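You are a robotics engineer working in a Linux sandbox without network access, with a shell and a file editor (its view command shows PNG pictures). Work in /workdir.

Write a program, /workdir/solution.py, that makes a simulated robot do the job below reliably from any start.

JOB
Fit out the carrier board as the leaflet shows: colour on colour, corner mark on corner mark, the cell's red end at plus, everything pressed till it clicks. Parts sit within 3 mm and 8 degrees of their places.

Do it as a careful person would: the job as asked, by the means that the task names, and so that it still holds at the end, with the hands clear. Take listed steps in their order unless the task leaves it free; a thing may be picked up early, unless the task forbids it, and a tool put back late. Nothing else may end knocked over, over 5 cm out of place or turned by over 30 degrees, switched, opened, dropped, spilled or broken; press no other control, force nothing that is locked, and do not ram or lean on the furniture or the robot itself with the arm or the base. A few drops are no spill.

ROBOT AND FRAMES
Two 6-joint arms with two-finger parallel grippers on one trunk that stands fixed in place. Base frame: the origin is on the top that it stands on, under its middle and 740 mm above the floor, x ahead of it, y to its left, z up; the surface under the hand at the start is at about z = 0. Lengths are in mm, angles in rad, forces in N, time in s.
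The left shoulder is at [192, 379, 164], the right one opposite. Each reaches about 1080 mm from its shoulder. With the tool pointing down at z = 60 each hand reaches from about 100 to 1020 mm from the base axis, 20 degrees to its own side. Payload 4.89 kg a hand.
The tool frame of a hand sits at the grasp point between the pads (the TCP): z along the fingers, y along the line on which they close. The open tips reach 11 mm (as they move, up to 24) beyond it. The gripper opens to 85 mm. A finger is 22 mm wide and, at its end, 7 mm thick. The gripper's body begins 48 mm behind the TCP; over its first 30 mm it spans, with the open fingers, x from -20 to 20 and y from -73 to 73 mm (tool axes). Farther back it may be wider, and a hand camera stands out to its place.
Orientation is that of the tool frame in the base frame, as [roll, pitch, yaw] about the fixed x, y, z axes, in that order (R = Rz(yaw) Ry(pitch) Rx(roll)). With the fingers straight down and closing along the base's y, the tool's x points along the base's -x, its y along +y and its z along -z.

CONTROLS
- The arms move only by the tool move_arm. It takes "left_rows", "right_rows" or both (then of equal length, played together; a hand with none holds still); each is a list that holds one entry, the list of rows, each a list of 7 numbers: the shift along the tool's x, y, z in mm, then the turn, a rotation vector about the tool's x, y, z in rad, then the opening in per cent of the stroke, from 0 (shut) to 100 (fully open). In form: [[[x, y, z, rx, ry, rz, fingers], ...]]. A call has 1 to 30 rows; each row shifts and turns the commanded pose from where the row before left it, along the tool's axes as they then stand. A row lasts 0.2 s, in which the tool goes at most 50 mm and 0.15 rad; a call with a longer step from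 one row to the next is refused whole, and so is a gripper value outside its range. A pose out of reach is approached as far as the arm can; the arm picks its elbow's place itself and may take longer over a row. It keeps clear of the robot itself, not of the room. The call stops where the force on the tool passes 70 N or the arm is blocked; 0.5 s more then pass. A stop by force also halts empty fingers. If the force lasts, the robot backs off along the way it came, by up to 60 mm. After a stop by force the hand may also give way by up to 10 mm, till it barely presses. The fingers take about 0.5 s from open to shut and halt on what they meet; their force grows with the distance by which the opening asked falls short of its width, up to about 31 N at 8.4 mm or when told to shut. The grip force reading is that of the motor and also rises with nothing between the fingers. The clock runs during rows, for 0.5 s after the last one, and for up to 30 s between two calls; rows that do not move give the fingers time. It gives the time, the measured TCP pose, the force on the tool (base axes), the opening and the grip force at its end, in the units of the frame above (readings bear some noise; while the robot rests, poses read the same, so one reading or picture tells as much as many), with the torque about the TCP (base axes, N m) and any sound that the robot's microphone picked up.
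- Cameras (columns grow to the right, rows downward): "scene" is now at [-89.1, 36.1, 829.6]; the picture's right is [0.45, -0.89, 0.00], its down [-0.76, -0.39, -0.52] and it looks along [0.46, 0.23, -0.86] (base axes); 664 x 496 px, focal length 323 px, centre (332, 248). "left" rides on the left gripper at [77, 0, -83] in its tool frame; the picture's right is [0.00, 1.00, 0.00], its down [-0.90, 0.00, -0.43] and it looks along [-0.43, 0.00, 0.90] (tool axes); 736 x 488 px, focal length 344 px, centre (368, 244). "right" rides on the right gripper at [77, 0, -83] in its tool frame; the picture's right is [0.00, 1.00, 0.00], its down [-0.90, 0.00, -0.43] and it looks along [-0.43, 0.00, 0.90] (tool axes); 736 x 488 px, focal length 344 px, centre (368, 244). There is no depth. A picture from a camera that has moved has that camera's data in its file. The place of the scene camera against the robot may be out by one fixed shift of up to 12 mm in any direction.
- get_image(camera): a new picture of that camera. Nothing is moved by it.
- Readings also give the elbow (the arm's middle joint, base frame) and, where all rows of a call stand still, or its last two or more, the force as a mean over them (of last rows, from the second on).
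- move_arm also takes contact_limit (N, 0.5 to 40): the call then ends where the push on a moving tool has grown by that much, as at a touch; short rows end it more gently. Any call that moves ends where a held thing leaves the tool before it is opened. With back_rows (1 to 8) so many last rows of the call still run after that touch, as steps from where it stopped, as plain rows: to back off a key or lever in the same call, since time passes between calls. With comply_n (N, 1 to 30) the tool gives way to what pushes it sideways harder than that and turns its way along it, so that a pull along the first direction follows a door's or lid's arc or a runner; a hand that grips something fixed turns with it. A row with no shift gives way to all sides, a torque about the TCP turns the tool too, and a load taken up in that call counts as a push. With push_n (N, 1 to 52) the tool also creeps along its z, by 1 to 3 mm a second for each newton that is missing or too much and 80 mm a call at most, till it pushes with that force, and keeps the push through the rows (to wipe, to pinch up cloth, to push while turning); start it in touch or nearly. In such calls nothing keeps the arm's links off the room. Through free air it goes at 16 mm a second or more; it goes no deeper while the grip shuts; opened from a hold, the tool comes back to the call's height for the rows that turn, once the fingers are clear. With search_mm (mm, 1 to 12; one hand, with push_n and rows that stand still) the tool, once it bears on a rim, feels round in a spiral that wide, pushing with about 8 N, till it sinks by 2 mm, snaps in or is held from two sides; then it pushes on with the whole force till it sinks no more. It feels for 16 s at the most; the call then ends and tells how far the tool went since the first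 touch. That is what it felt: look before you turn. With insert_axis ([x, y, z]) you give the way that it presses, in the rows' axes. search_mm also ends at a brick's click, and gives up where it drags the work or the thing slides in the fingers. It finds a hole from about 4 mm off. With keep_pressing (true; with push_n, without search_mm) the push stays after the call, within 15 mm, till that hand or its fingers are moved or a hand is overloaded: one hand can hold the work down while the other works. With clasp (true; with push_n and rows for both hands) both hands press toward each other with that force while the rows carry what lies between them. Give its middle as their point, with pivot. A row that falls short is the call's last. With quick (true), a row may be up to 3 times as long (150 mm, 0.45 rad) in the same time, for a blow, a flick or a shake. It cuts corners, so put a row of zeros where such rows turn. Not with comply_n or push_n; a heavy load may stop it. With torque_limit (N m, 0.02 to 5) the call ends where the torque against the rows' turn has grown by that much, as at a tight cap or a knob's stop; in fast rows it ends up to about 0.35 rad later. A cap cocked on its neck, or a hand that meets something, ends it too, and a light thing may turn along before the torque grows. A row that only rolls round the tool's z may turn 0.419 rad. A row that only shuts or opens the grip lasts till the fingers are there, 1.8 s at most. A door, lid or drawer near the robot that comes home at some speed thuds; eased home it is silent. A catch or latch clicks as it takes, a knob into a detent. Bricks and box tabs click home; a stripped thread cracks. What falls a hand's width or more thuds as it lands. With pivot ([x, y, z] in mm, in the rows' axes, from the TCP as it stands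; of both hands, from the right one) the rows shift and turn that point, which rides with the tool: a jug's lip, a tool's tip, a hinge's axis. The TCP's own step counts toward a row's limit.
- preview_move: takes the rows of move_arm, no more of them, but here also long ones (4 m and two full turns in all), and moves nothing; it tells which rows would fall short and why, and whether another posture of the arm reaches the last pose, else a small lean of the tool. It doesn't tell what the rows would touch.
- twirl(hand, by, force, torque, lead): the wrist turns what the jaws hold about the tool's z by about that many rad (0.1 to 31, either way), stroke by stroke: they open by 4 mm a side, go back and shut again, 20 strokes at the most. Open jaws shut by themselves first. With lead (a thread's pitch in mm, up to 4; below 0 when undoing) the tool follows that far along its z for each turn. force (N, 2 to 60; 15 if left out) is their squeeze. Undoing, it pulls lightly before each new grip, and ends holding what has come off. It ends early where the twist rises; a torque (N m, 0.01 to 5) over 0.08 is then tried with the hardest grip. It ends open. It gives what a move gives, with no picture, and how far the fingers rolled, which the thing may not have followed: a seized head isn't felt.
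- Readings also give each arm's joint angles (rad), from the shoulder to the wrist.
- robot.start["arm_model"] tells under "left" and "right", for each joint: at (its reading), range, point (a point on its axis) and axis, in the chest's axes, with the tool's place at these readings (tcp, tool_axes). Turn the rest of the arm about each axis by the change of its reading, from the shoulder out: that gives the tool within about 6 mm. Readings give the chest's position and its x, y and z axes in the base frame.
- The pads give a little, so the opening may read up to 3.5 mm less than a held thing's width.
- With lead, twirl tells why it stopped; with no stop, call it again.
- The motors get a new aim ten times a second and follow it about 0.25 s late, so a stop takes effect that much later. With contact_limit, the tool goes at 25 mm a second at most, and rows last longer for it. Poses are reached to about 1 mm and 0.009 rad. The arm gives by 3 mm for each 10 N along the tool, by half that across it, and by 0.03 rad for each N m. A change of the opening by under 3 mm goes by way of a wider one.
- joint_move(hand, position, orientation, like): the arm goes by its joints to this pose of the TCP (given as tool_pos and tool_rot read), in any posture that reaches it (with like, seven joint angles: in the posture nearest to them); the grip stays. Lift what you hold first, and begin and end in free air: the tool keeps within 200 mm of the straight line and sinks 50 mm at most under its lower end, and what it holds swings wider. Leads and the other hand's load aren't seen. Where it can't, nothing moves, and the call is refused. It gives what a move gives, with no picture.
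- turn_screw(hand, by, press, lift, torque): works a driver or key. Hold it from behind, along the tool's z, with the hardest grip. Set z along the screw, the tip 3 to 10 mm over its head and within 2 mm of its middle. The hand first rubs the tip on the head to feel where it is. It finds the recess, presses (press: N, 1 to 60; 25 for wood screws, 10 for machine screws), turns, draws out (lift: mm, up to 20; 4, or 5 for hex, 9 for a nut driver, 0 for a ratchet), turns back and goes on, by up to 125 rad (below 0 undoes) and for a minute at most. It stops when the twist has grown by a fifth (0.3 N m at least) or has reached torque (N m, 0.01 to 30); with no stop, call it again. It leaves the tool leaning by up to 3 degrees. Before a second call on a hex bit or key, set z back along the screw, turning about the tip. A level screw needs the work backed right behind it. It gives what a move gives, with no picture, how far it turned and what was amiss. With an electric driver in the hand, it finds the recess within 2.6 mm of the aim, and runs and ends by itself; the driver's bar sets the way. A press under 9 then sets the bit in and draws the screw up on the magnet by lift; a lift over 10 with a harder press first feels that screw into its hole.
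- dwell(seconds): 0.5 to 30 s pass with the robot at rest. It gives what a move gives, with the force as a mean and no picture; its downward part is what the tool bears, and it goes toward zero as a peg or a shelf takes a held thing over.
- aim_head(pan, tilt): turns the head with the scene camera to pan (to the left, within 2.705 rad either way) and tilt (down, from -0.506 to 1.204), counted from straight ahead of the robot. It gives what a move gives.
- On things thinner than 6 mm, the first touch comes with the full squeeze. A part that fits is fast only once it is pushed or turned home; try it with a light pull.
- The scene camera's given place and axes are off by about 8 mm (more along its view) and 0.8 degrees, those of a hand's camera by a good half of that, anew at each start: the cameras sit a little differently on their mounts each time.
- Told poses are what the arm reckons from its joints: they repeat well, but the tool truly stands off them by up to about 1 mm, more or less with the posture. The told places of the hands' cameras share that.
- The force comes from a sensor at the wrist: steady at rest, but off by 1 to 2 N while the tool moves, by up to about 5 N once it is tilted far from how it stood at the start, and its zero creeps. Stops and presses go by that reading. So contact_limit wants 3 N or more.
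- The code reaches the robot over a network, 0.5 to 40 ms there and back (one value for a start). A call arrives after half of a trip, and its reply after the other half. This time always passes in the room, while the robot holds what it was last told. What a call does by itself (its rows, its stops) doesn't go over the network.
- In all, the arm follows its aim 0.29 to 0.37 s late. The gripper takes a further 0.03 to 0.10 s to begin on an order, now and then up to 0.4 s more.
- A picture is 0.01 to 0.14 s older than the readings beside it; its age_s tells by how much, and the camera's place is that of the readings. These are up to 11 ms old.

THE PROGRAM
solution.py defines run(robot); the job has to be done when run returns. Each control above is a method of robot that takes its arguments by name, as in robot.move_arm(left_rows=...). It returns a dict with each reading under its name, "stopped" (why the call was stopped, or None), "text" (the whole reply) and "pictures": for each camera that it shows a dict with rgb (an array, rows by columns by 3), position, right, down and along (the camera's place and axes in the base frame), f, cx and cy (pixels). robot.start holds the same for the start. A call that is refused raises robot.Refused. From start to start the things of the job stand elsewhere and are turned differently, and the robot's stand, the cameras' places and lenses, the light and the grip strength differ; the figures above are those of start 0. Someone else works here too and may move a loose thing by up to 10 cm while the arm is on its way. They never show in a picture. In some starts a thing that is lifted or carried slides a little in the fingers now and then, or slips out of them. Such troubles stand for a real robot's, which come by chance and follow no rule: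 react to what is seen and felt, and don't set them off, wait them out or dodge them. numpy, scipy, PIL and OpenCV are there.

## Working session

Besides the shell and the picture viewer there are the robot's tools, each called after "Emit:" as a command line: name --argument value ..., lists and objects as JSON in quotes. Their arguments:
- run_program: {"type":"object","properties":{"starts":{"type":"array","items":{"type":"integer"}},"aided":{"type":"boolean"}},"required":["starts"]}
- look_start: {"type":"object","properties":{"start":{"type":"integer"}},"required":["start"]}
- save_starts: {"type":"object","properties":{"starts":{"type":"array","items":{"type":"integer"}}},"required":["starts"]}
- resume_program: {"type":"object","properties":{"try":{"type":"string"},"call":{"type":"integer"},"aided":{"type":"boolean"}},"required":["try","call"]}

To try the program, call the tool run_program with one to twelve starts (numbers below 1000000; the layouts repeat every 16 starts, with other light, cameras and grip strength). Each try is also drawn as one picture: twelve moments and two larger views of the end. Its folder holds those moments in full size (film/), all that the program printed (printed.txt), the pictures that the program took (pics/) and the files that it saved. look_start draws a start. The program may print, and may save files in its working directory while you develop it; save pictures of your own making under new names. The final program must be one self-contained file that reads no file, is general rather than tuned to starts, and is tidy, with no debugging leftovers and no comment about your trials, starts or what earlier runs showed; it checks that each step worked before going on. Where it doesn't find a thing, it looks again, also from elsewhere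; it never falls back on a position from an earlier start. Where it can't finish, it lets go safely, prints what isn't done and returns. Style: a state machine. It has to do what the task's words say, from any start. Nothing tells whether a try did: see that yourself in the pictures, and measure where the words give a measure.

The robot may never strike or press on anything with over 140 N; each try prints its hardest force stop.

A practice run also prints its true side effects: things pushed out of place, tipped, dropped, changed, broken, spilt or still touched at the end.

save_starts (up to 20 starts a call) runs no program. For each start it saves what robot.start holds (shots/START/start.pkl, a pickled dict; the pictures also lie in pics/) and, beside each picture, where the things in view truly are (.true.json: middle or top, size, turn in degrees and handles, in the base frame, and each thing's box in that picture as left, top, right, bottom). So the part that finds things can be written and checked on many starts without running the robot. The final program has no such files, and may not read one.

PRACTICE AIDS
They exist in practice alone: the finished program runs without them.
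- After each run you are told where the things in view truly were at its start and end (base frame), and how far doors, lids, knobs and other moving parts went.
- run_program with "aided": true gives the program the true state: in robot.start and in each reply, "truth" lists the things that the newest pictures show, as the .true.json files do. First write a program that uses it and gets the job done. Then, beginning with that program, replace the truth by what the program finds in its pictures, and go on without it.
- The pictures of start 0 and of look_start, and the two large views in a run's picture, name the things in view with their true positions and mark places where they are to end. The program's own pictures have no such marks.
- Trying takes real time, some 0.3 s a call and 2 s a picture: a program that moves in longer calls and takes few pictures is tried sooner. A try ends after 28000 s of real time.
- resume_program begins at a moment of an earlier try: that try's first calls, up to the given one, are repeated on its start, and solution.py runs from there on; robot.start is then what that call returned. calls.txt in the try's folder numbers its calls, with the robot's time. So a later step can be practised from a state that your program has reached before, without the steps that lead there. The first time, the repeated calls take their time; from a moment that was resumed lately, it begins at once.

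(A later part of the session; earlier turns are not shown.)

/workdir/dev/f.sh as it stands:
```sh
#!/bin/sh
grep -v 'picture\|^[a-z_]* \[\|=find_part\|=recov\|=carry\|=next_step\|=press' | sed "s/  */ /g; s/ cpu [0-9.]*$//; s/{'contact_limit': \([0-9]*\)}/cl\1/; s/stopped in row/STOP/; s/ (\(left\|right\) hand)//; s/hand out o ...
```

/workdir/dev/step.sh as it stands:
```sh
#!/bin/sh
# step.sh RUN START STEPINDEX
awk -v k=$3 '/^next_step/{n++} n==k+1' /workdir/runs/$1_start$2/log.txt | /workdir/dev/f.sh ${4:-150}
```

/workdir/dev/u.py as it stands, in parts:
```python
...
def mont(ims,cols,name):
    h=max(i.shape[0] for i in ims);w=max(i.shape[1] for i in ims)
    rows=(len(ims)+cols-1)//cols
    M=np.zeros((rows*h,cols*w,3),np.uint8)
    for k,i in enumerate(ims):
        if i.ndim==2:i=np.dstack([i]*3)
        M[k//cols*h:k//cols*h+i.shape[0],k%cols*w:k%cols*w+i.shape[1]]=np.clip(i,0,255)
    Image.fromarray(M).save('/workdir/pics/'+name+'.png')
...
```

```bash
cd /workdir && cat src/50_table.py; ls -d runs/*_start{8,24,40,56,72,152,168,184,200} 2>/dev/null
```

```text
# ---------------------------------------------------------------------------------------------
# What is known about the table
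# ---------------------------------------------------------------------------------------------

SURE = 0.4      # the agreement from which a sighting is believed


@dataclass(eq=False)
class Sighting:
    kind: Kind
    pose: Pose
    score: float

    @property
    def centre(self):
        return self.pose(self.kind.shape.centre)


def peaks(values, plane, least):
    """The points of a grid at which the values peak, the highest first."""
    tops = (values >= cv2.dilate(values, np.ones((13, 13), np.uint8))) & (values > least)
    return plane[tops][np.argsort(-values[tops])]


class Table:
    """Where the leaflet, the board, the trays and the loose parts were last seen."""

    def __init__(self):
        self.leaflet = None
        self.board = None
        self.trays = []
        self.sightings = []
        self.fitted = []
        self.board_shape = board_shape(self.fitted)

    def mark_fitted(self, step):
        self.fitted.append(step)
        self.board_shape = board_shape(self.fitted)

    def wanted(self):
        return list(dict.fromkeys(step[0] for step in STEPS if step not in self.fitted))

    def over_board(self, points, margin=0):
        return (abs(self.board.local(points))[..., :2] < self.board_shape.high[:2] + margin).all(-1)

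    def floor_at(self, point):
        if self.over_board(point):
            return BOARD_TOP
        in_tray = any((abs(tray.local(point))[:2] < TRAY.high[:2]).all() for tray in self.trays)
        return TRAY_FLOOR if in_tray else 0.0

    def on_floor(self, point):
        return np.array([point[0], point[1], self.floor_at(point)])

    def surroundings(self, point, radius=90, apart=()):
        """Everything solid near a point, as one Solid; without the sightings apart."""
        prisms = [EASEL.placed(self.leaflet)]
        if self.over_board(point, radius):
            prisms += self.board_shape.placed(self.board)
        for tray in self.trays:
            prisms += TRAY.placed(tray) + TRAY_CORNERS.placed(tray)
        for sighting in self.sightings:
            if sighting not in apart and sighting.score > 0.8 * SURE:
                prisms += sighting.kind.shape.placed(sighting.pose)
        near = [prism for prism in prisms if prism.distance(point) < radius]
        return Solid([box(0, 0, 5000, 5000, -50, 0, 'grey'), *near])

    def open_ground(self, view, points):
        """Which points a view shows that are neither under the board nor behind the leaflet or the wall."""
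        eye = view.camera.p
        screens = Solid([prism.placed(self.leaflet) for prism in (EASEL, *WALLS)]
                        + [box(0, 0, 290, 186, 0, BOARD_TOP, 'resist').placed(self.board)])
        return view.shows(points) & (screens.cast(eye, points)[0] > norm(points - eye))

    def blots(self, view):
        """Spots on the board that do not show the paint that belongs there, or a lighter green than its own."""
        local = grid(np.arange(-138, 139, 2.0), np.arange(-86, 87, 2.0), 8)
        plane, eye = self.board(local), self.board.local(view.camera.p)
        paints = np.array([self.board_shape.cast(eye, row)[1] for row in local])
        colours, odd = view.sample(view.project(plane), 1.0), np.zeros(paints.shape)
        for paint in np.unique(self.board_shape.paint):
            odd[paints == paint] = 1 - likeness(colours[paints == paint], paint)
        bare, green = paints == self.board_shape.paint[0], np.clip(colours[..., 1], 1, 255)
        usual = cv2.medianBlur(np.where(bare, green, np.median(green[bare])).astype(np.uint8), 31)
        odd = np.maximum(odd, bare * np.clip(3 * (green / usual - 1.05), 0, 1))
        return peaks(cv2.GaussianBlur(odd * view.shows(plane), (0, 0), 2), plane, 0.4)[:16]

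    def specks(self, view, around, radius):
        """Spots near a point that stand out from the plain ground about them."""
        span = np.arange(-radius, radius + 1, 2.0)
        plane = grid(around[0] + span, around[1] + span, 10)
        colours = view.sample(view.project(plane), 1.0)
        ground = cv2.medianBlur(np.clip(colours, 0, 255).astype(np.uint8), 41).astype(np.float32)
        sight = plane - view.camera.p
        usable = self.open_ground(view, plane) & (norm(sight[..., :2]) < -1.4 * sight[..., 2])
        odd = cv2.GaussianBlur(norm(colours - ground) / (norm(ground) + 30) * usable, (0, 0), 1.8)
        return peaks(odd * usable, plane, 0.07)[:45]

    def scan(self, view, around, radius, kinds=None, tumbled=False):
        """Note the loose parts that a view shows near a point."""
        span = np.linspace(-1, 1, 21)
        blots = [blot for blot in self.blots(view) if norm(blot - around) < radius] if tumbled else []
        for speck in [*self.specks(view, around, radius), *blots]:
            for kind in kinds or self.wanted():
                shape = kind.shape
                colours = view.sample(view.project(speck + grid(span, span) * shape.radius))
                if likeness(colours, shape.paint[0]).mean() < (0.01 if tumbled else 0.08):
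                    continue
                rotations, keep = (all_rotations(shape), 6) if tumbled else (upright_rotations(shape), 2)
                hits = search(shape, [view], self.on_floor(speck), 0.6 * shape.radius + 7, rotations, keep)
                if hits[0][0] > 0.6:
                    score, pose = best_fit(shape, [view], [pose for _, pose in hits], RESTING, (3, 2))
                    self.note(Sighting(kind, pose, score))

    def is_loose(self, sighting):
        """Whether a sighting can be of a loose part: not sunk in the board, nor one that is fitted already."""
        centre = self.board.local(sighting.centre)
        twins = [norm(centre[:2] - (x, y)) for kind, x, y in self.fitted if kind is sighting.kind]
        return min(twins, default=np.inf) > 14 and not (centre[2] < 1 and self.over_board(sighting.centre, -3))

    def is_fixture(self, sighting, views):
        """Whether a sighting is only of the board itself: the edges that the part would hide are there to be seen."""
        def support(view):
            board = refine(self.board_shape, self.board, [view], slack((3, 3, 0.1), (0.002, 0.002, 0.01)), (4, 2),
                           lambda points: norm(points - sighting.centre) < 100)
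            behind = Outline(near, board, view, lambda points: part.cast(view.camera.p, points)[0] < np.inf)
            return behind.support(board)

        part, centre = Solid(sighting.kind.shape.placed(sighting.pose)), self.board.local(sighting.centre)
        if not self.over_board(sighting.centre):
            return False
        near = Shape([prism for prism in self.board_shape.prisms if prism.distance(centre) < 50])
        return np.mean([support(view) for view in views]) > 0.45

    def is_piece(self, sighting):
        """Whether a sighting is only a piece of a larger part, as the cell's red end looks like a cap."""
        larger = [other for other in self.sightings if other.kind.shape.radius > sighting.kind.shape.radius]
        return any(other.score > max(SURE, 0.9 * sighting.score)
                   and other.kind.shape.distance(other.pose.local(sighting.centre)) < 1 for other in larger)

    def note(self, new):
        """Keep a sighting, unless a better one explains the same spot."""
        def rivals(old):
            gap = norm((old.centre - new.centre)[:2])
            return gap < max(old.kind.shape.radius, new.kind.shape.radius) * 0.6

        if new.score > 0.5 * SURE and self.is_loose(new):
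            same = [old for old in self.sightings if old.kind is new.kind and rivals(old)]
            if all(old.score < new.score for old in same):
                self.sightings = [old for old in self.sightings if old not in same] + [new]

    def forget(self, point, radius):
        self.sightings = [old for old in self.sightings if norm((old.centre - point)[:2]) > radius]


def identify(kind, views, around, reach):
    """Find how a part lies near a point of the ground, from two close views."""
    def guesses(rotations, keep):
        return [pose for view, perch in itertools.product(views, perches)
                for _, pose in search(shape, [view], around + Z * perch, reach, rotations, keep)]

    shape, flat, on_board = kind.shape, [], around[2] >= BOARD_TOP
    perches = (0, 7, 14) if on_board else (0,)      # it may lie on sockets or on other parts
    score, pose = best_fit(shape, views, guesses(upright_rotations(shape), 3), FREE)
    if score < 1.3 * SURE or pose.tilt > 0.15 or upside_down(shape, pose, views):
        if shape.axis is Z:
            flat = guesses([np.eye(3), DOWN], 2) + guesses(turn(ALL_ROUND[:, None] * Z) @ turn(X * PI / 2), 4)
        score, pose = best_fit(shape, views, [pose, *flat, *guesses(all_rotations(shape), 8)], FREE, (9, 6, 3, 2))
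        score, pose = best_fit(shape, views, [pose, pose @ Pose.flat(0, 0, 0, PI)], FREE, (3, 2))
    if pose.tilt < 0.2:
        level = pose.turned(swing(pose.R[:, 2], Z), pose(shape.centre))
        sight, drop = np.mean([view.camera.p for view in views], 0) - level.p, level.p[2] - around[2]
        flat.append(level.shifted(-sight * drop / sight[2]) if abs(drop) < 7 else level)
    if flat:
        flat_score, flat_pose = best_fit(shape, views, flat, UPRIGHT, (5, 3, 2))
        on_ground = 0 if pose.tilt < 0.06 else 0.8 if shape.axis is Z else 0.96
        if flat_score > score * (0.96 if on_board else on_ground):
            score, pose = flat_score, flat_pose
    if upside_down(shape, pose, views):
        pose = pose.turned(turn(pose.R[:, 0] * PI), pose(shape.centre))
    return Sighting(kind, pose, score)


def upside_down(shape, pose, views):
    """Whether a knob's or cap's bore, a dark disc, is at the end that the pose takes for its top."""
    circle, votes = np.column_stack([np.cos(ALL_ROUND), np.sin(ALL_ROUND), 0 * ALL_ROUND]), 0
    for view, (end, level) in itertools.product(views, ((1, shape.high[2]), (-1, 0))):
        facing = end * unit(pose.local(view.camera.p) - Z * level)[2]
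        rings = pose(np.array([1.4, 2.2, 4.6, 5.4])[:, None, None] * circle + Z * level)
        if facing > 0.1 and view.shows(rings).all():
            inner, outer = np.split(norm(view.sample(view.project(rings), 0.4)) + 10, 2)
            shade = 1 - np.percentile(inner, 25) / np.percentile(outer, 30)
            votes += end * np.clip(shade - 0.08, -0.08, 0.16) * (facing - 0.1)
    return shape.axis is Z and votes > 0


def seating(kind, home, view, clicked):
    """How a part sits in its socket: its outline's support, and its pose. A module may sit askew, high or low."""
    low, high = [home], [home @ Pose(p=Z * (kind.rest - kind.seat))]
    if kind.spread:
        low += [home @ Pose(turn(0.17 * axis), Z * 1.5) for axis in (X, -X, Y, -Y)]
        high += [high[0] @ Pose(turn(X * rock)) for rock in (-0.3, 0.3, -0.55, 0.55)]
    freedom, fits = slack((0.2, 0.35, 1), (0.1, 0.06, 0.015), home.R), []
    for guess, bonus in zip(low + high, [0.15] + [0.1] * (len(low) - 1) + [0] * len(high)):
        part = refine(kind.shape, guess, [view], freedom, (5, 3, 2))
        fits.append((Outline(kind.shape, part, view).support(part) + bonus * clicked, part))
    return max(fits, key=lambda fit: fit[0])


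def trim_tray(tray, views, near):
    """Shift a tray so that its rim lies on the light ridge that close views show near a point."""
    shifts = np.arange(-7, 7.1, 0.25)
    for across, along in ((X, Y), (Y, X)):
        side = across * (TRAY.high - 1.5) + np.arange(-100, 101, 4)[:, None] * along
        crest, way, ridge = tray(np.vstack([side, -side]) + Z * 11.3), tray.R @ across, -0.8 * abs(shifts)
        for view in views:
            seen = crest[view.shows(crest, 15) & (norm(crest - near) < 120)][:, None] + shifts[:, None] * way
            if len(seen):
                top, *flanks = (norm(view.sample(view.project(seen + aside * way))) + 10 for aside in (0, -2, 2))
                ridge += np.tanh(np.log(top / flanks) / 0.3).sum((0, 1))
        tray = tray.shifted(way * shifts[ridge.argmax()])
    return tray


def landmarks(shape, board, view, half=22, reach=24):
    """Match a drawing of each part's place with a view. Gives those places on the board, and their pixels."""
    eye, span = board.local(view.camera.p), np.arange(-half - reach, half + reach + 1)
    places, pixels = [], []
    for _, x, y in STEPS:
        plane = grid(x + span, y + span)
        inner = plane[reach:-reach, reach:-reach]
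        if view.shows(board(inner)).mean() > 0.7:
            drawn = cv2.GaussianBlur(PAINT_RGB[shape.cast(eye, inner)[1]], (0, 0), 0.8)
            seen = view.project(board(plane))
            scores = cv2.matchTemplate(view.sample(seen), drawn, cv2.TM_CCOEFF_NORMED)
            _, score, _, (column, row) = cv2.minMaxLoc(scores)
            if score > 0.5:
                places.append((x, y, 0))
                pixels.append(seen[row + half, column + half])
    return np.reshape(places, (-1, 3)), np.reshape(pixels, (-1, 2))


def locate_board(shape, board, view, freedom, use=None):
    """The board as one view shows it, from a guess that may be 20 mm out: its outline's support, and its pose."""
    def fit(guess):
        pose = refine(shape, guess, [view], freedom, (8, 4, 2), use)
        return Outline(shape, pose, view).support(pose), pose

    def moved(step):
        return board.turned(turn(step[3:]), board.p).shifted(step[:3])

    def misses(step):
        return np.append(view.project(moved(step)(places)) - pixels, freedom @ step)

    first = fit(board)
    if first[0] > 0.62:
        return first
    (places, pixels), step = landmarks(shape, board, view), np.zeros(6)
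    for loss in ('soft_l1', 'cauchy'):
        step = least_squares(misses, step, loss=loss, f_scale=2, x_scale='jac').x
    return max(first, fit(moved(step)), key=lambda found: found[0])


def calibrate(shape, views, board):
    """Learn a hand camera's mount and colour balance from views of the board. Gives the board's pose."""
    lens = views[0].lens
    corners = grid([-130, 130], [-80, 80]).reshape(-1, 3)

    def unpack(values):
        return Pose(turn(values[3:6]), values[:3]), Pose.flat(*values[6:8], BOARD_TOP, values[8])

    def misses(values):
        mount, place = unpack(values)
        return np.ravel([(view.told @ mount)(points) - place(corners) for view, points in zip(views, seen)])

    for _ in range(2):
        seen = [view.camera.local(locate_board(shape, board, view, slack(10, 0.02))[1](corners)) for view in views]
        start = np.concatenate([lens.mount.p, rotvec(lens.mount.R), board.p[:2], [board.yaw]])
        lens.mount, board = unpack(least_squares(misses, start, loss='cauchy', x_scale='jac').x)
    marks = board([prism.top.mean(0) for prism in shape.prisms if len(prism.top) == 3])
    colours = np.vstack([view.sample(view.project(marks)[None], 0.3)[0][view.shows(marks)] for view in views])
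    lens.balance = neutral_balance(colours / lens.balance)
    return board


# ---------------------------------------------------------------------------------------------
# Grasps
# ---------------------------------------------------------------------------------------------

SQUEEZE = 5.0       # how much less than a part's width the fingers are asked for while carrying


@dataclass
class Grasp:
    hand: Pose      # the tool in the part's frame
    width: float
    lean: float     # of the tool from the part's upright, about the line on which the fingers close
    cost: float = 0
    lack: float = 0     # how much deeper the fingers would have to go for a fair hold


@dataclass
class Stance:
    """A pose of a part at which an arm can hold it."""
    part: Pose
    roll: float     # of the wrist
    opening: float  # for which the fingers have room there
    cost: float


@dataclass
class Plan:
    arm: Arm
    grasp: Grasp
    pick: Pose      # the part as it lies
    opening: float  # of the fingers on their way to it
    goal: Pose      # the part as it is let go: on the board in the board's frame, else in the robot's
    direct: bool    # whether it goes on the board, or is only set down to be taken anew
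    cost: float


def bite(shape, hand, tip):
    """What fingers that reach so far close on: its middle and width, and how far it lies within both pads."""
    points = hand.local(shape.points)
    inside, across = np.minimum(11 - abs(points[:, 0]), tip - points[:, 2]), points[:, 1]
    low, high = across.min(where=inside > -1, initial=0), across.max(where=inside > -1, initial=0)
    touched = [points[(abs(across - side) < 0.2) & (inside > 1), ::2] for side in (low, high)]
    if not all(len(side) and np.ptp(side, axis=0).max() > 2.5 for side in touched):
        return 0, 0, 0
    return (low + high) / 2, round(high - low), min(inside[abs(across - side) < 0.2].max() for side in (low, high))


@functools.lru_cache(maxsize=None)
def grasps(kind, upright):
    """Ways to hold a part, the best first: those in which it can be fitted, or else any by which it can be moved."""
    shape, found = kind.shape, []
    frames = [turn(Z * quarter * PI / 2) @ DOWN for quarter in range(1 if shape.axis is Z else 4)]
    leans, offsets, depths = (0, 12, 22), (0, 4, 6, 7.5, 13, 20), kind.depths
    if not upright:
        frames += [] if kind.spread or shape.axis is X else [frame @ turn(X * PI / 2) for frame in frames]
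        leans, offsets = range(0, 181, 15), np.linspace(0, min(1.3 * shape.radius, 21), 8)
        depths = np.arange(8, -4.1, -1.5)
    leans, offsets = np.radians(both_ways(leans)), both_ways(offsets)
    for frame, lean, offset, depth in itertools.product(frames, leans, offsets, depths):
        rotation = frame @ turn(Y * lean)
        tips = Pose(rotation, Z * kind.hold - rotation @ (offset, 0, -depth))
        middle, width, within = bite(shape, tips, 0)
        if within > 1.2 and width > SQUEEZE:
            risk = np.interp(within, (1.2, 2.4, 3.9, 5.5, 7, 11), (28, 11, 2, 0.7, 0.2, 0))
            found.append(Grasp(tips.shifted(rotation @ (0, middle, -finger_reach(width))), width, lean,
                               risk + 3 * abs(lean) * upright + 0.2 * abs(offset), 1.5 * max(0, 2.9 - within)))
    return sorted(found, key=lambda grasp: grasp.cost)


def both_ways(values):
    return sorted({sign * value for value in values for sign in (1, -1)}, key=abs)


def alike(shape, pose):
    """The poses that a shape cannot be told apart in."""
    axis, centre = pose.R @ (Z if shape.axis is None else shape.axis), pose(shape.centre)
    level = np.cross(Z, axis)
    if shape.axis is not None and norm(level) > 0.02:
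        spin = np.arctan2(np.cross(pose.R[:, 1], level) @ axis, pose.R[:, 1] @ level)
        pose = pose.turned(turn(axis * spin), centre)
    return [pose.turned(turn(axis * spin), centre) for spin in shape.spins]


def finger_room(solid, tool, width, opening):
    """The least gap between the hand and the things about, as the fingers close."""
    hand = hand_shape(width, opening)
    points = tool(hand.points)
    points = points[points[:, 2] < max(CLUTTER_TOP, points[:, 2].min() + 3)]
    return min(solid.distance(points).min(), hand.distance(tool.local(solid.corners)).min())


def leavings(kind, grasp):
    """Poses in which a held part can be left at the origin, with their costs: best upright, else on its side."""
    leans = np.radians(both_ways((0, 15, 30, 45, 55)))
    rotations = turn(leans[:, None] * Y) @ DOWN @ grasp.hand.R.T
    tilts, topple = np.arccos(np.clip(rotations[:, 2, 2], -1, 1)), 1.65 if kind.spread else 1.9
    foot = (rotations[:, 2] @ kind.shape.points.T).min(1)
    tips = (rotations[:, 2] @ grasp.hand(fingertips(grasp.width)).T).min(1)
    hover = np.maximum(0.5, foot - tips + 2.5)
    costs = (1.5 * abs(leans) + 0.5 * hover + 3 * np.minimum(tilts, topple) + 8 * (tilts > 0.6) + 15 * (tilts > topple)
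             + 50 * (hover > 9))
    for index in np.argsort(costs):
        middle = rotations[index] @ kind.shape.centre
        yield costs[index], Pose(rotations[index], (-middle[0], -middle[1], hover[index] - foot[index]))


class Planner:
    """Chooses the arm and the grasp for a part, and where to let go of it."""

    def __init__(self, workspace, table):
        self.workspace, self.table = workspace, table
        self.tried = []     # the tool poses in which the present part has been taken or set in so far
        self.misses = 0     # how often the fingers have failed to get it where it lies now

    def staleness(self, tool):
        """A cost for being like what has been tried before."""
        cost = 0
        for old in self.tried:
            gap, angle = norm(tool.p - old.p), norm(rotvec(old.R.T @ tool.R))
            cost += 2 * (gap < 12 and abs(tool.R[:, 1] @ old.R[:, 1]) > 0.85)
            cost += 3 * np.exp(-(gap / 8) ** 2 - (angle / 0.2) ** 2)
        return cost

    def stances(self, arm, parts, grasp, solid, gaps, least):
        """Those poses of a part at which the arm can hold it so, with room for the fingers in the solid."""
        def promising(tool):
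            return tool.R[2, 2] < -0.33 and abs(tool.R[2, 1]) < 0.72 and solid.distance(tool(tips)).min() > least

        tips = fingertips(grasp.width)
        parts = [part for part in parts if promising(part @ grasp.hand)]
        if not parts:
            return []
        tools = [part @ grasp.hand for part in parts]
        hovers = [tool.shifted(self.workspace.approach(tool) * 50) for tool in tools]
        room = np.minimum(*(self.workspace.clearance(arm, poses, -9, grasp.width + 2 * gaps[0])
                            for poses in (tools, hovers)))
        found = []
        for part, tool, spare, roll in zip(parts, tools, room, arm.rolls(tools)):
            if spare > 0:
                fit, gap = max((min(finger_room(solid, tool, grasp.width, grasp.width + 2 * gap), gap - 1), gap)
                               for gap in gaps)
                if fit > least:
                    cramped = max(0, 25 - spare) / 12 + 0.3 * (1 + len(self.tried)) * max(0, 10 - spare)
                    cost = ((1.5 + 4 * self.misses) * max(0, 2.5 - fit) + cramped + 2 * max(0, abs(roll) - 2.6)
                            + 2 * norm(tool.R[:2, 2]) + 10 * max(0, tool.R[2, 2] + 0.68) + self.staleness(tool))
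                    found.append(Stance(part, roll, grasp.width + 2 * gap, cost))
        return found

    def picks(self, arm, sighting, grasp, solid):
        return self.stances(arm, alike(sighting.kind.shape, sighting.pose), grasp, solid, (4, 2.4, 1.5), 0.3)

    def direct(self, sighting, step, near_arm):
        """The best plan that takes a part from where it lies to its place on the board, or None."""
        kind, x, y = step
        board, best = self.table.board, None
        site = board @ Pose.flat(x, y, kind.rest - 0.5)
        here = self.table.surroundings(sighting.centre, apart=[sighting])
        there = self.table.surroundings(site.p, apart=self.table.sightings)
        for grasp, arm in itertools.product(grasps(kind, True), self.workspace.arms):
            if grasp.cost > (best.cost if best else 7):
                break
            picks = self.picks(arm, sighting, grasp, here)
            seats = self.stances(arm, alike(kind.shape, site), grasp, there, (3.5,), 0) if picks else []
            for pick, seat in itertools.product(picks, seats):
                cost = grasp.cost + pick.cost + 0.3 * seat.cost + 0.15 * abs(pick.roll - seat.roll)
                cost += arm is not near_arm
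                if best is None or cost < best.cost:
                    goal = Pose(board.R.T @ seat.part.R, (x, y, kind.seat))
                    best = Plan(arm, grasp, pick.part, pick.opening, goal, True, cost)
        return best

    def free_spot(self, arm, sighting):
        """A clear piece of ground near a part that this arm reaches, and if it can be, the other one too."""
        table = self.table
        spots = table.leaflet(grid(np.arange(-500, 501, 20), np.arange(-560, -150, 20)).reshape(-1, 3))
        robot = np.vstack([MAST[:1]] + [each.pedestal[:1] for each in self.workspace.arms])
        room = np.minimum(table.surroundings(spots.mean(0), 1000).distance(spots + Z * 60),
                          (norm(spots[:, None] - robot[:, :3]) - robot[:, 3]).min(1) - 60)
        standing = Solid([prism for prism in table.surroundings(spots.mean(0), 1000, [sighting]).prisms
                          if max(prism.top[:, 2].max(), prism.bottom[:, 2].max()) > TRAY_FLOOR + 1])
        room = np.minimum(room, standing.distance(spots + Z * 6))
        strain = [np.maximum(0, abs(norm((spots - each.shoulder)[:, :2]) - 560) - 230)
                  for each in (arm, self.workspace.other(arm))]
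        cost = 40 * np.maximum(0, 55 - room) + 20 * strain[0] + 5 * strain[1] + norm(spots - sighting.centre)
        if sighting.kind.shape.axis is not None:    # a tray keeps it from rolling away
            cost += [400 * (table.floor_at(spot) != TRAY_FLOOR) for spot in spots]
        return table.on_floor(spots[cost.argmin()])

    def set_down(self, arm, kind, grasp, spot, solid):
        """Stances in which to leave a held part at a spot, as nearly upright as the hand allows."""
        for price, pose in leavings(kind, grasp):
            parts = [Pose.flat(*spot, step * PI / 6) @ pose for step in range(12)]
            found = self.stances(arm, parts, grasp, solid, (3.5,), 0.3)
            if found:
                return [replace(stance, cost=stance.cost + price) for stance in found]
        return []

    def aside(self, arm, held, grasp):
        """A pose on free ground in which to leave a held part, or None."""
        spot = self.free_spot(arm, held)
        rests = self.set_down(arm, held.kind, grasp, spot, self.table.surroundings(spot, 170))
        return min(rests, key=lambda rest: rest.cost).part if rests else None

    def roundabout(self, sighting):
        """The best plan that only moves a part to free ground, and rights it as far as it can, or None."""
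        def least_cost(grasp):
            """The more often the fingers have missed the part, the more it matters that they come from above."""
            sink = max(-rotations[:, 2] @ grasp.hand.R[:, 2])
            return grasp.cost + 12 * self.misses * (1 - sink) if sink > 0.33 else np.inf

        kind, best = sighting.kind, None
        rotations = np.array([pose.R for pose in alike(kind.shape, sighting.pose)])
        options = [(cost + next(leavings(kind, grasp))[0], cost, grasp) for grasp in grasps(kind, False)
                   if (cost := least_cost(grasp)) < np.inf]
        here = self.table.surroundings(sighting.centre, 170, [sighting])
        for arm in self.workspace.arms:
            spot = self.free_spot(arm, sighting)
            there = self.table.surroundings(spot, 170, [sighting])
            for bound, base, grasp in sorted(options, key=lambda option: option[0]):
                if best and bound + 4 > best.cost:
                    break
                picks = [pick for pick in self.picks(arm, sighting, grasp, here)
                         if not best or bound + pick.cost < best.cost]
                rests = self.set_down(arm, kind, grasp, spot, there) if picks else []
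                for pick, rest in itertools.product(picks, rests):
                    cost = base + pick.cost + rest.cost + 0.15 * abs(pick.roll - rest.roll)
                    if best is None or cost < best.cost:
                        best = Plan(arm, grasp, pick.part, pick.opening, rest.part, False, cost)
        return best

    def thumb(self, step, near_arm, along):
        """An arm and a tool pose with the fingertips on top of a part that is home, so far along it."""
        kind, x, y = step
        top = self.table.board @ Pose.flat(x, y + along, kind.seat + kind.deck)
        tops = [top @ Pose.flat(0, 0, 0, yaw) for yaw in np.arange(0, 8, 4 if kind.spread else 1) * PI / 4]
        solid, options = self.table.surroundings(top.p, apart=self.table.sightings), []
        for lean, arm in itertools.product(np.radians([0, 3, -3, 6, -6, 12, -12, 22, -22]), self.workspace.arms):
            rotation = DOWN @ turn(Z * PI / 2) @ turn(Y * lean)
            hand = Pose(rotation, -rotation @ (-11 * np.sign(lean), 0, finger_reach(kind.spread)))
            for stance in self.stances(arm, tops, Grasp(hand, kind.spread, lean), solid, (1.5,), -1):
                bother = 0.5 * abs(stance.roll - arm.rolls([arm.pose])[0]) + 2 * (arm is not near_arm)
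                options.append((stance.cost + bother + 60 * abs(lean), arm, stance.part @ hand))
        if not options:
            raise Trouble(f'no hand can press on the {kind.name}')
        return min(options, key=lambda option: option[0])[1:]


runs/021_start8
runs/025_start200
runs/028_start56
runs/031_start72
runs/034_start152
runs/038_start168
runs/040_start184
```

```bash
cd /workdir && for r in "040 184" "038 168" "034 152"; do echo == $r; for k in 11 12; do dev/step.sh $r $k 170 | grep -v '^ [0-9]' ; done; done; sed -n 425,625p runs/041_start216/calls.txt | awk '{printf "%s:%s:%s ", $1,$2,substr($4,1,4)}'
```

```text
== 040 184
 =inspect knob:0.75<[ 294.2 -273.8 3.6] y-4.5 t0.0> ERR [ 0.2 0.2 -0.4] yaw 0.0 tt 0
 =choose_grasp right direct cost 0.0 w18 open 26 lean 0 [ 0. 0. -6.] <[-32. -62. 6.7] y45.0 t0.0>
 =pick score=0.79 short=-0.88 within=10.66 <[ 294.2 -273.8 3.6] y-79.4 t0.0> ERR [ 0.2 0.2 -0.4] yaw 0.0 tt 0
 =align slid=6 <[320.7 -21.4 48.6] y-47.5 t0.3> ERR [ 0.7 0.6 -0.5] yaw 0.0 tt 1 moved [-0.4 -0.2 -0.9] [-0.1 0. 0. ] home <[321.3 -22. 24.8] y-47.7 t0.0>
 =insert short=-1.80
 =check_seat score=0.94 <[321.2 -22.3 25.1] y-92.8 t2.6> ERR [-0. 0. -0.3] yaw 0.0 tt 0
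 =inspect knob:0.69<[ 203.6 -528.9 -0.4] y5.2 t0.0> ERR [ 0.6 0.1 -0.4] yaw 0.0 tt 0
 =choose_grasp right direct cost 2.3 w18 open 26 lean 22 [-0. 0. -3.] <[ 6. -62. 6.7] y15.0 t0.0>
 =pick score=0.03 <[ 203.5 -529.2 -0.4] y-174.8 t0.0> ERR [ 18.5 -71.2 -0.4] yaw 0.0 tt 0
 =inspect knob:0.04<[ 201.3 -535.2 8.9] y-137.2 t90.0> ERR [ 21.7 -84. -0. ] yaw 0.0 tt 0
 =inspect knob:0.65<[ 185.2 -456.8 -0.6] y2.0 t0.0> ERR [ 0.2 0.2 -0.6] yaw 0.0 tt 0
 =choose_grasp left direct cost 4.7 w18 open 26 lean -22 [ 0. 0. -3.] <[ 6. -62. 6.7] y135.0 t0.0>
 =pick score=0.46 short=-0.32 within=8.18 <[ 184.8 -456.5 -0.6] y17.1 t0.0> ERR [-0.2 0.5 -0.6] yaw 0.0 tt 0
 =align slid=6 <[317. -59.7 47.1] y42.4 t0.2> ERR [-1. 0.4 -1. ] yaw 0.0 tt 1 moved [-0.9 -0.2 -0.3] [-0.1 -0. 0. ] home <[318. -59.3 24.9] y42.3 t0.0>
 =insert short=-1.48
 =check_seat score=0.80 <[318.1 -59. 24.7] y-92.7 t2.7> ERR [-0.5 0.9 -0.7] yaw 0.0 tt 0
== 038 168
 =inspect knob:0.69<[ 203. -528.9 -0.1] y-2.5 t0.0> ERR [ 0. 0.1 -0.1] yaw 0.0 tt 0
 =choose_grasp right direct cost 2.3 w18 open 26 lean 22 [-0. 0. -3.] <[-32. -62. 6.7] y15.0 t0.0>
 =pick score=0.68 short=-0.32 within=8.02 <[ 203.5 -528.5 -0.1] y177.5 t0.0> ERR [ 0.5 0.5 -0.1] yaw 0.0 tt 0
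 =align slid=6 <[319. -21.7 47.3] y-77.5 t0.2> ERR [-0.1 0.3 -0.7] yaw 0.0 tt 0 moved [ 1.2 0.1 -0.1] [ 0. -0. 0.] home <[320.3 -21.9 24.8] y-77.6 t0.0>
 =insert short=-1.26
 =check_seat score=0.67 <[319.9 -21.8 25.8] y-92.7 t1.7> ERR [-0.8 0.2 0.6] yaw 0.0 tt 0
 =inspect knob:0.75<[ 293.8 -273.8 3.9] y-3.1 t0.0> ERR [-0.2 0.2 -0.1] yaw 0.0 tt 0
 =choose_grasp right direct cost 0.0 w18 open 26 lean 0 [ 0. 0. -6.] <[ 6. -62. 6.7] y-165.0 t0.0>
 =pick score=0.77 short=-0.61 within=10.70 <[ 294. -273.6 3.9] y71.9 t0.0> ERR [ 0. 0.4 -0.1] yaw 0.0 tt 0
 =align slid=6 <[318.7 -59.7 47.4] y102.1 t0.0> ERR [-0.3 0.3 -0.6] yaw 0.0 tt 0 moved [-0.3 -0.2 -0.6] [-0.1 0. 0. ] home <[318.6 -60. 24.8] y102.4 t0.0>
 =insert short=-1.12
 =check_seat score=0.94 <[318.5 -59.4 25.1] y-92.6 t2.7> ERR [-0.4 0.2 -0.4] yaw 0.0 tt 0
== 034 152
 =inspect knob:0.75<[ 203.7 -529.4 0. ] y-2.1 t0.0> ERR [ 0.7 -0.4 0. ] yaw 0.0 tt 0
 =choose_grasp right direct cost 2.3 w18 open 26 lean 22 [-0. 0. -3.] <[-32. -62. 6.7] y15.0 t0.0>
 =pick score=0.74 short=0.53 within=7.11 <[ 203.8 -529.1 0. ] y177.9 t0.0> ERR [ 0.8 -0.1 0. ] yaw 0.0 tt 0
 =align slid=6 <[321. -21.5 48.4] y-77.8 t0.2> ERR [0. 0.5 0.4] yaw 0.0 tt 0 moved [0.8 0.1 0.8] [ 0.1 -0. 0. ] home <[320.9 -21.4 24.7] y-77.7 t0.0>
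 =insert short=-0.72
 =check_seat score=0.68 <[320.8 -21.8 25.2] y-92.7 t0.8> ERR [-0. 0.1 0.1] yaw 0.0 tt 0
 =inspect knob:0.72<[ 294.6 -273.9 3.4] y-0.9 t0.0> ERR [ 0.6 0.1 -0.6] yaw 0.0 tt 0
 =choose_grasp right direct cost 0.0 w18 open 26 lean 0 [ 0. 0. -6.] <[ 6. -62. 6.7] y45.0 t0.0>
 =pick score=0.72 short=-0.75 within=10.77 <[ 294.5 -273.9 3.4] y-75.9 t0.0> ERR [ 0.5 0.1 -0.6] yaw 0.0 tt 0
 =align slid=6 <[319.8 -59.4 48.1] y-48.0 t0.4> ERR [ 0.7 0.5 -0.9] yaw 0.0 tt 1 moved [ 0.4 0.1 -0.7] [ 0.1 0. -0. ] home <[319.4 -59.7 24.9] y-47.7 t0.0>
 =insert short=-1.44
 =check_seat score=0.95 <[319.8 -59.9 24.8] y-92.8 t2.6> ERR [ 0.5 0.4 -0.6] yaw 0.0 tt 0
425:717.4:move 426:717.4:get_ 427:718.8:prev 428:724.8:move 429:724.8:get_ 430:725.1:prev 431:728.3:move 432:728.4:get_ 433:728.5:prev 434:733.5:move 435:733.5:get_ 436:735.9:prev 437:738.4:move 438:738.4:get_ 439:742.4:prev 440:746.2:move 441:746.3:get_ 442:748.3:prev 443:750.1:move 444:750.1:get_ 445:750.2:prev 446:754.5:move 447:754.5:get_ 448:756.9:prev 449:763.1:move 450:763.1:get_ 451:763.2:prev 452:768.4:move 453:768.4:get_ 454:773.0:prev 455:779.7:move 456:783.7:move 457:783.7:get_ 458:785.8:prev 459:790.2:move 460:790.2:get_ 461:791.9:prev 462:794.5:move 463:794.5:get_ 464:794.6:prev 465:798.0:move 466:798.0:get_ 467:803.0:prev 468:803.1:prev 469:803.1:prev 470:803.2:prev 471:803.2:prev 472:803.2:prev 473:803.2:prev 474:803.3:prev 475:803.3:prev 476:803.3:prev 477:803.4:prev 478:803.4:prev 479:804.2:move 480:804.5:prev 481:805.7:move 482:805.7:get_ 483:805.8:prev 484:809.2:move 485:809.2:get_ 486:814.0:prev 487:814.1:prev 488:814.1:prev 489:814.2:prev 490:814.3:prev 491:814.3:prev 492:814.4:prev 493:814.4:prev 494:814.5:prev 495:814.5:prev 496:814.6:prev 497:814.6:prev 498:815.5:move 499:815.7:prev 500:816.9:move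 501:816.9:get_ 502:817.0:prev 503:820.6:move 504:820.7:get_ 505:825.9:prev 506:825.9:prev 507:826.0:prev 508:826.0:prev 509:826.1:prev 510:826.1:prev 511:826.1:prev 512:826.2:prev 513:826.2:prev 514:826.3:prev 515:826.4:prev 516:826.4:prev 517:827.2:move 518:827.4:prev 519:828.6:move 520:828.6:get_ 521:828.7:prev 522:832.2:move 523:832.2:get_ 524:837.1:prev 525:837.2:prev 526:837.2:prev 527:837.3:prev 528:837.4:prev 529:837.4:prev 530:837.4:prev 531:837.5:prev 532:837.5:prev 533:837.6:prev 534:837.6:prev 535:837.7:prev 536:838.5:move 537:838.7:prev 538:839.9:move 539:839.9:get_ 540:840.0:prev 541:843.5:move 542:843.5:get_ 543:848.0:prev 544:848.0:prev 545:848.1:prev 546:848.1:prev 547:848.2:prev 548:848.2:prev 549:848.2:prev 550:848.3:prev 551:848.3:prev 552:848.3:prev 553:848.4:prev 554:848.4:prev 555:849.2:move 556:849.4:prev 557:850.6:move 558:850.7:get_ 559:850.8:prev 560:854.4:move 561:854.4:get_ 562:861.2:prev 563:867.9:move 564:867.9:prev 565:868.2:prev 566:868.6:prev 567:868.8:prev 568:869.0:prev 569:869.0:prev 570:869.2:prev 571:869.3:prev 572:869.4:prev 573:869.5:prev 574:869.6:prev 575:869.8:prev 576:870.8:move 577:871.2:prev 578:878.0:move 579:879.0:move 580:879.0:get_ 581:879.1:prev 582:882.5:move 583:882.5:get_ 584:887.9:prev 585:888.0:prev 586:888.0:prev 587:888.1:prev 588:888.1:prev 589:888.1:prev 590:888.2:prev 591:888.2:prev 592:888.2:prev 593:888.3:prev 594:888.3:prev 595:888.3:prev 596:889.2:move 597:889.5:prev 598:891.4:move 599:891.4:get_ 600:892.7:prev 601:895.4:move 602:895.4:get_ 603:895.5:prev 604:899.3:move 605:899.3:get_ 606:904.5:prev 607:910.3:move 608:910.3:get_ 609:911.6:move 610:914.0:move 611:915.4:move 612:917.5:move 613:917.5:prev 614:920.7:move 615:926.1:move 616:927.0:move 617:928.4:move 618:930.2:move 619:930.5:prev 620:932.9:move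 621:932.9:get_ 622:933.0:prev 623:935.3:move 624:935.3:get_ 625:936.0:prev 
```

```bash
cd /workdir/dev && python - <<'E'
exec(open('lib.py').read())
ims=[]
for n in ('475','479','505','511','652','656'):
    im=cv2.imread(f'/workdir/runs/041_start216/pics/{n}_right.png')[:,:,::-1].copy(); im=np.clip(im*1.4,0,255).astype(np.uint8); im=cv2.resize(im,None,fx=.7,fy=.7,interpolation=cv2.INTER_AREA); cv2.putText(im,n,(5,22),0,.8,(255,255,0),2); ims.append(im)
mont(ims,3,'a')
E
```

```text
(no output)
```

View /workdir/pics/a.png

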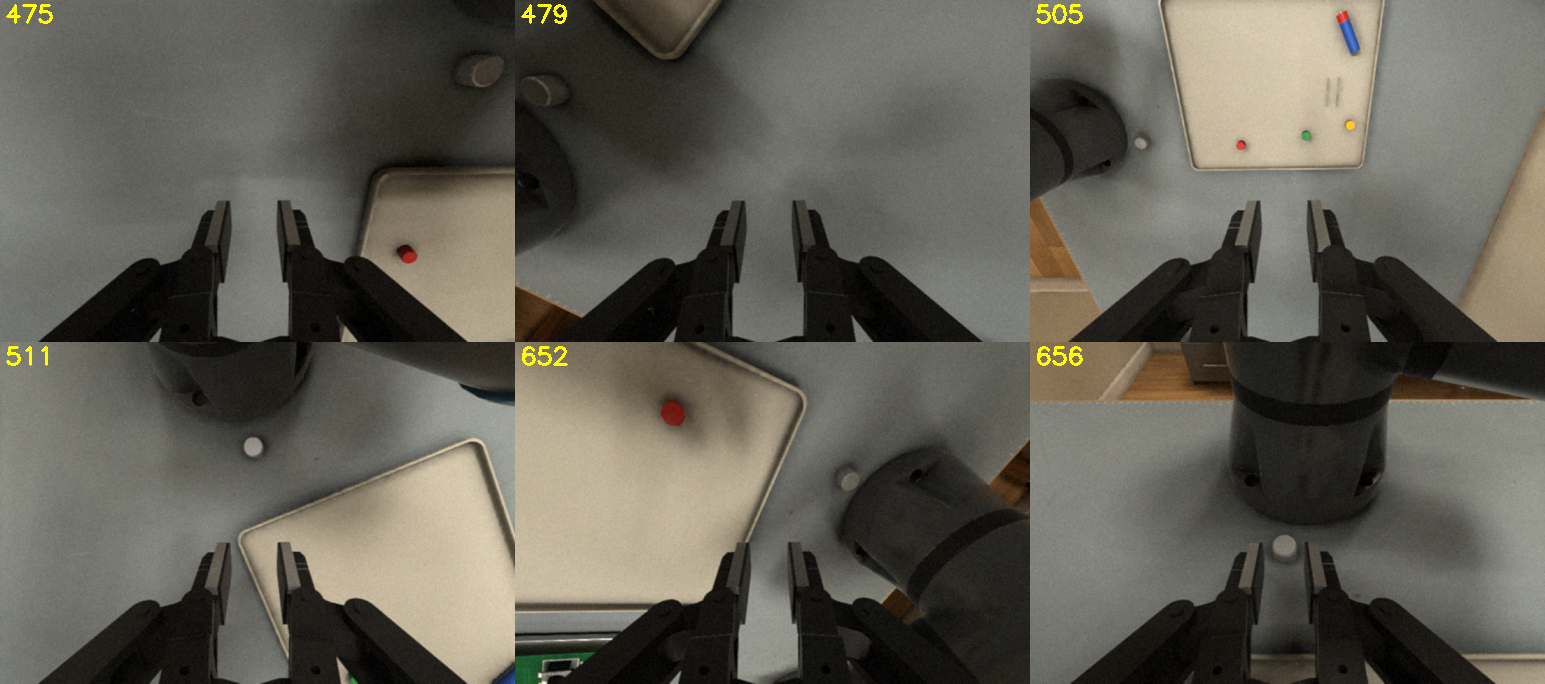

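```bash
cd /workdir && cmp solution.py dev/good_final_b.py && echo "final build in place" && python -m py_compile solution.py && grep -nE '^(import|from) ' solution.py; grep -nEi 'open\(|imread|imwrite|pickle|np\.(load|save)|truth|debug|trial' solution.py; head -20 solution.py
```

```text
final build in place
7:import functools
8:import itertools
9:from dataclasses import dataclass, field, replace
11:import cv2
12:import numpy as np
13:from numpy.lib.stride_tricks import sliding_window_view
14:from scipy.optimize import least_squares
15:from scipy.spatial.transform import Rotation
"""Fit out the carrier board as its leaflet shows.

The file has five layers: shapes of the things, vision (finding those shapes in pictures), the arms
(kinematics, clearance, paths), grasp planning, and the state machine that does the job.
Lengths are in mm, angles in rad, forces in N.
"""
import functools
import itertools
from dataclasses import dataclass, field, replace

import cv2
import numpy as np
from numpy.lib.stride_tricks import sliding_window_view
from scipy.optimize import least_squares
from scipy.spatial.transform import Rotation

PI = np.pi
X, Y, Z = np.eye(3)
```

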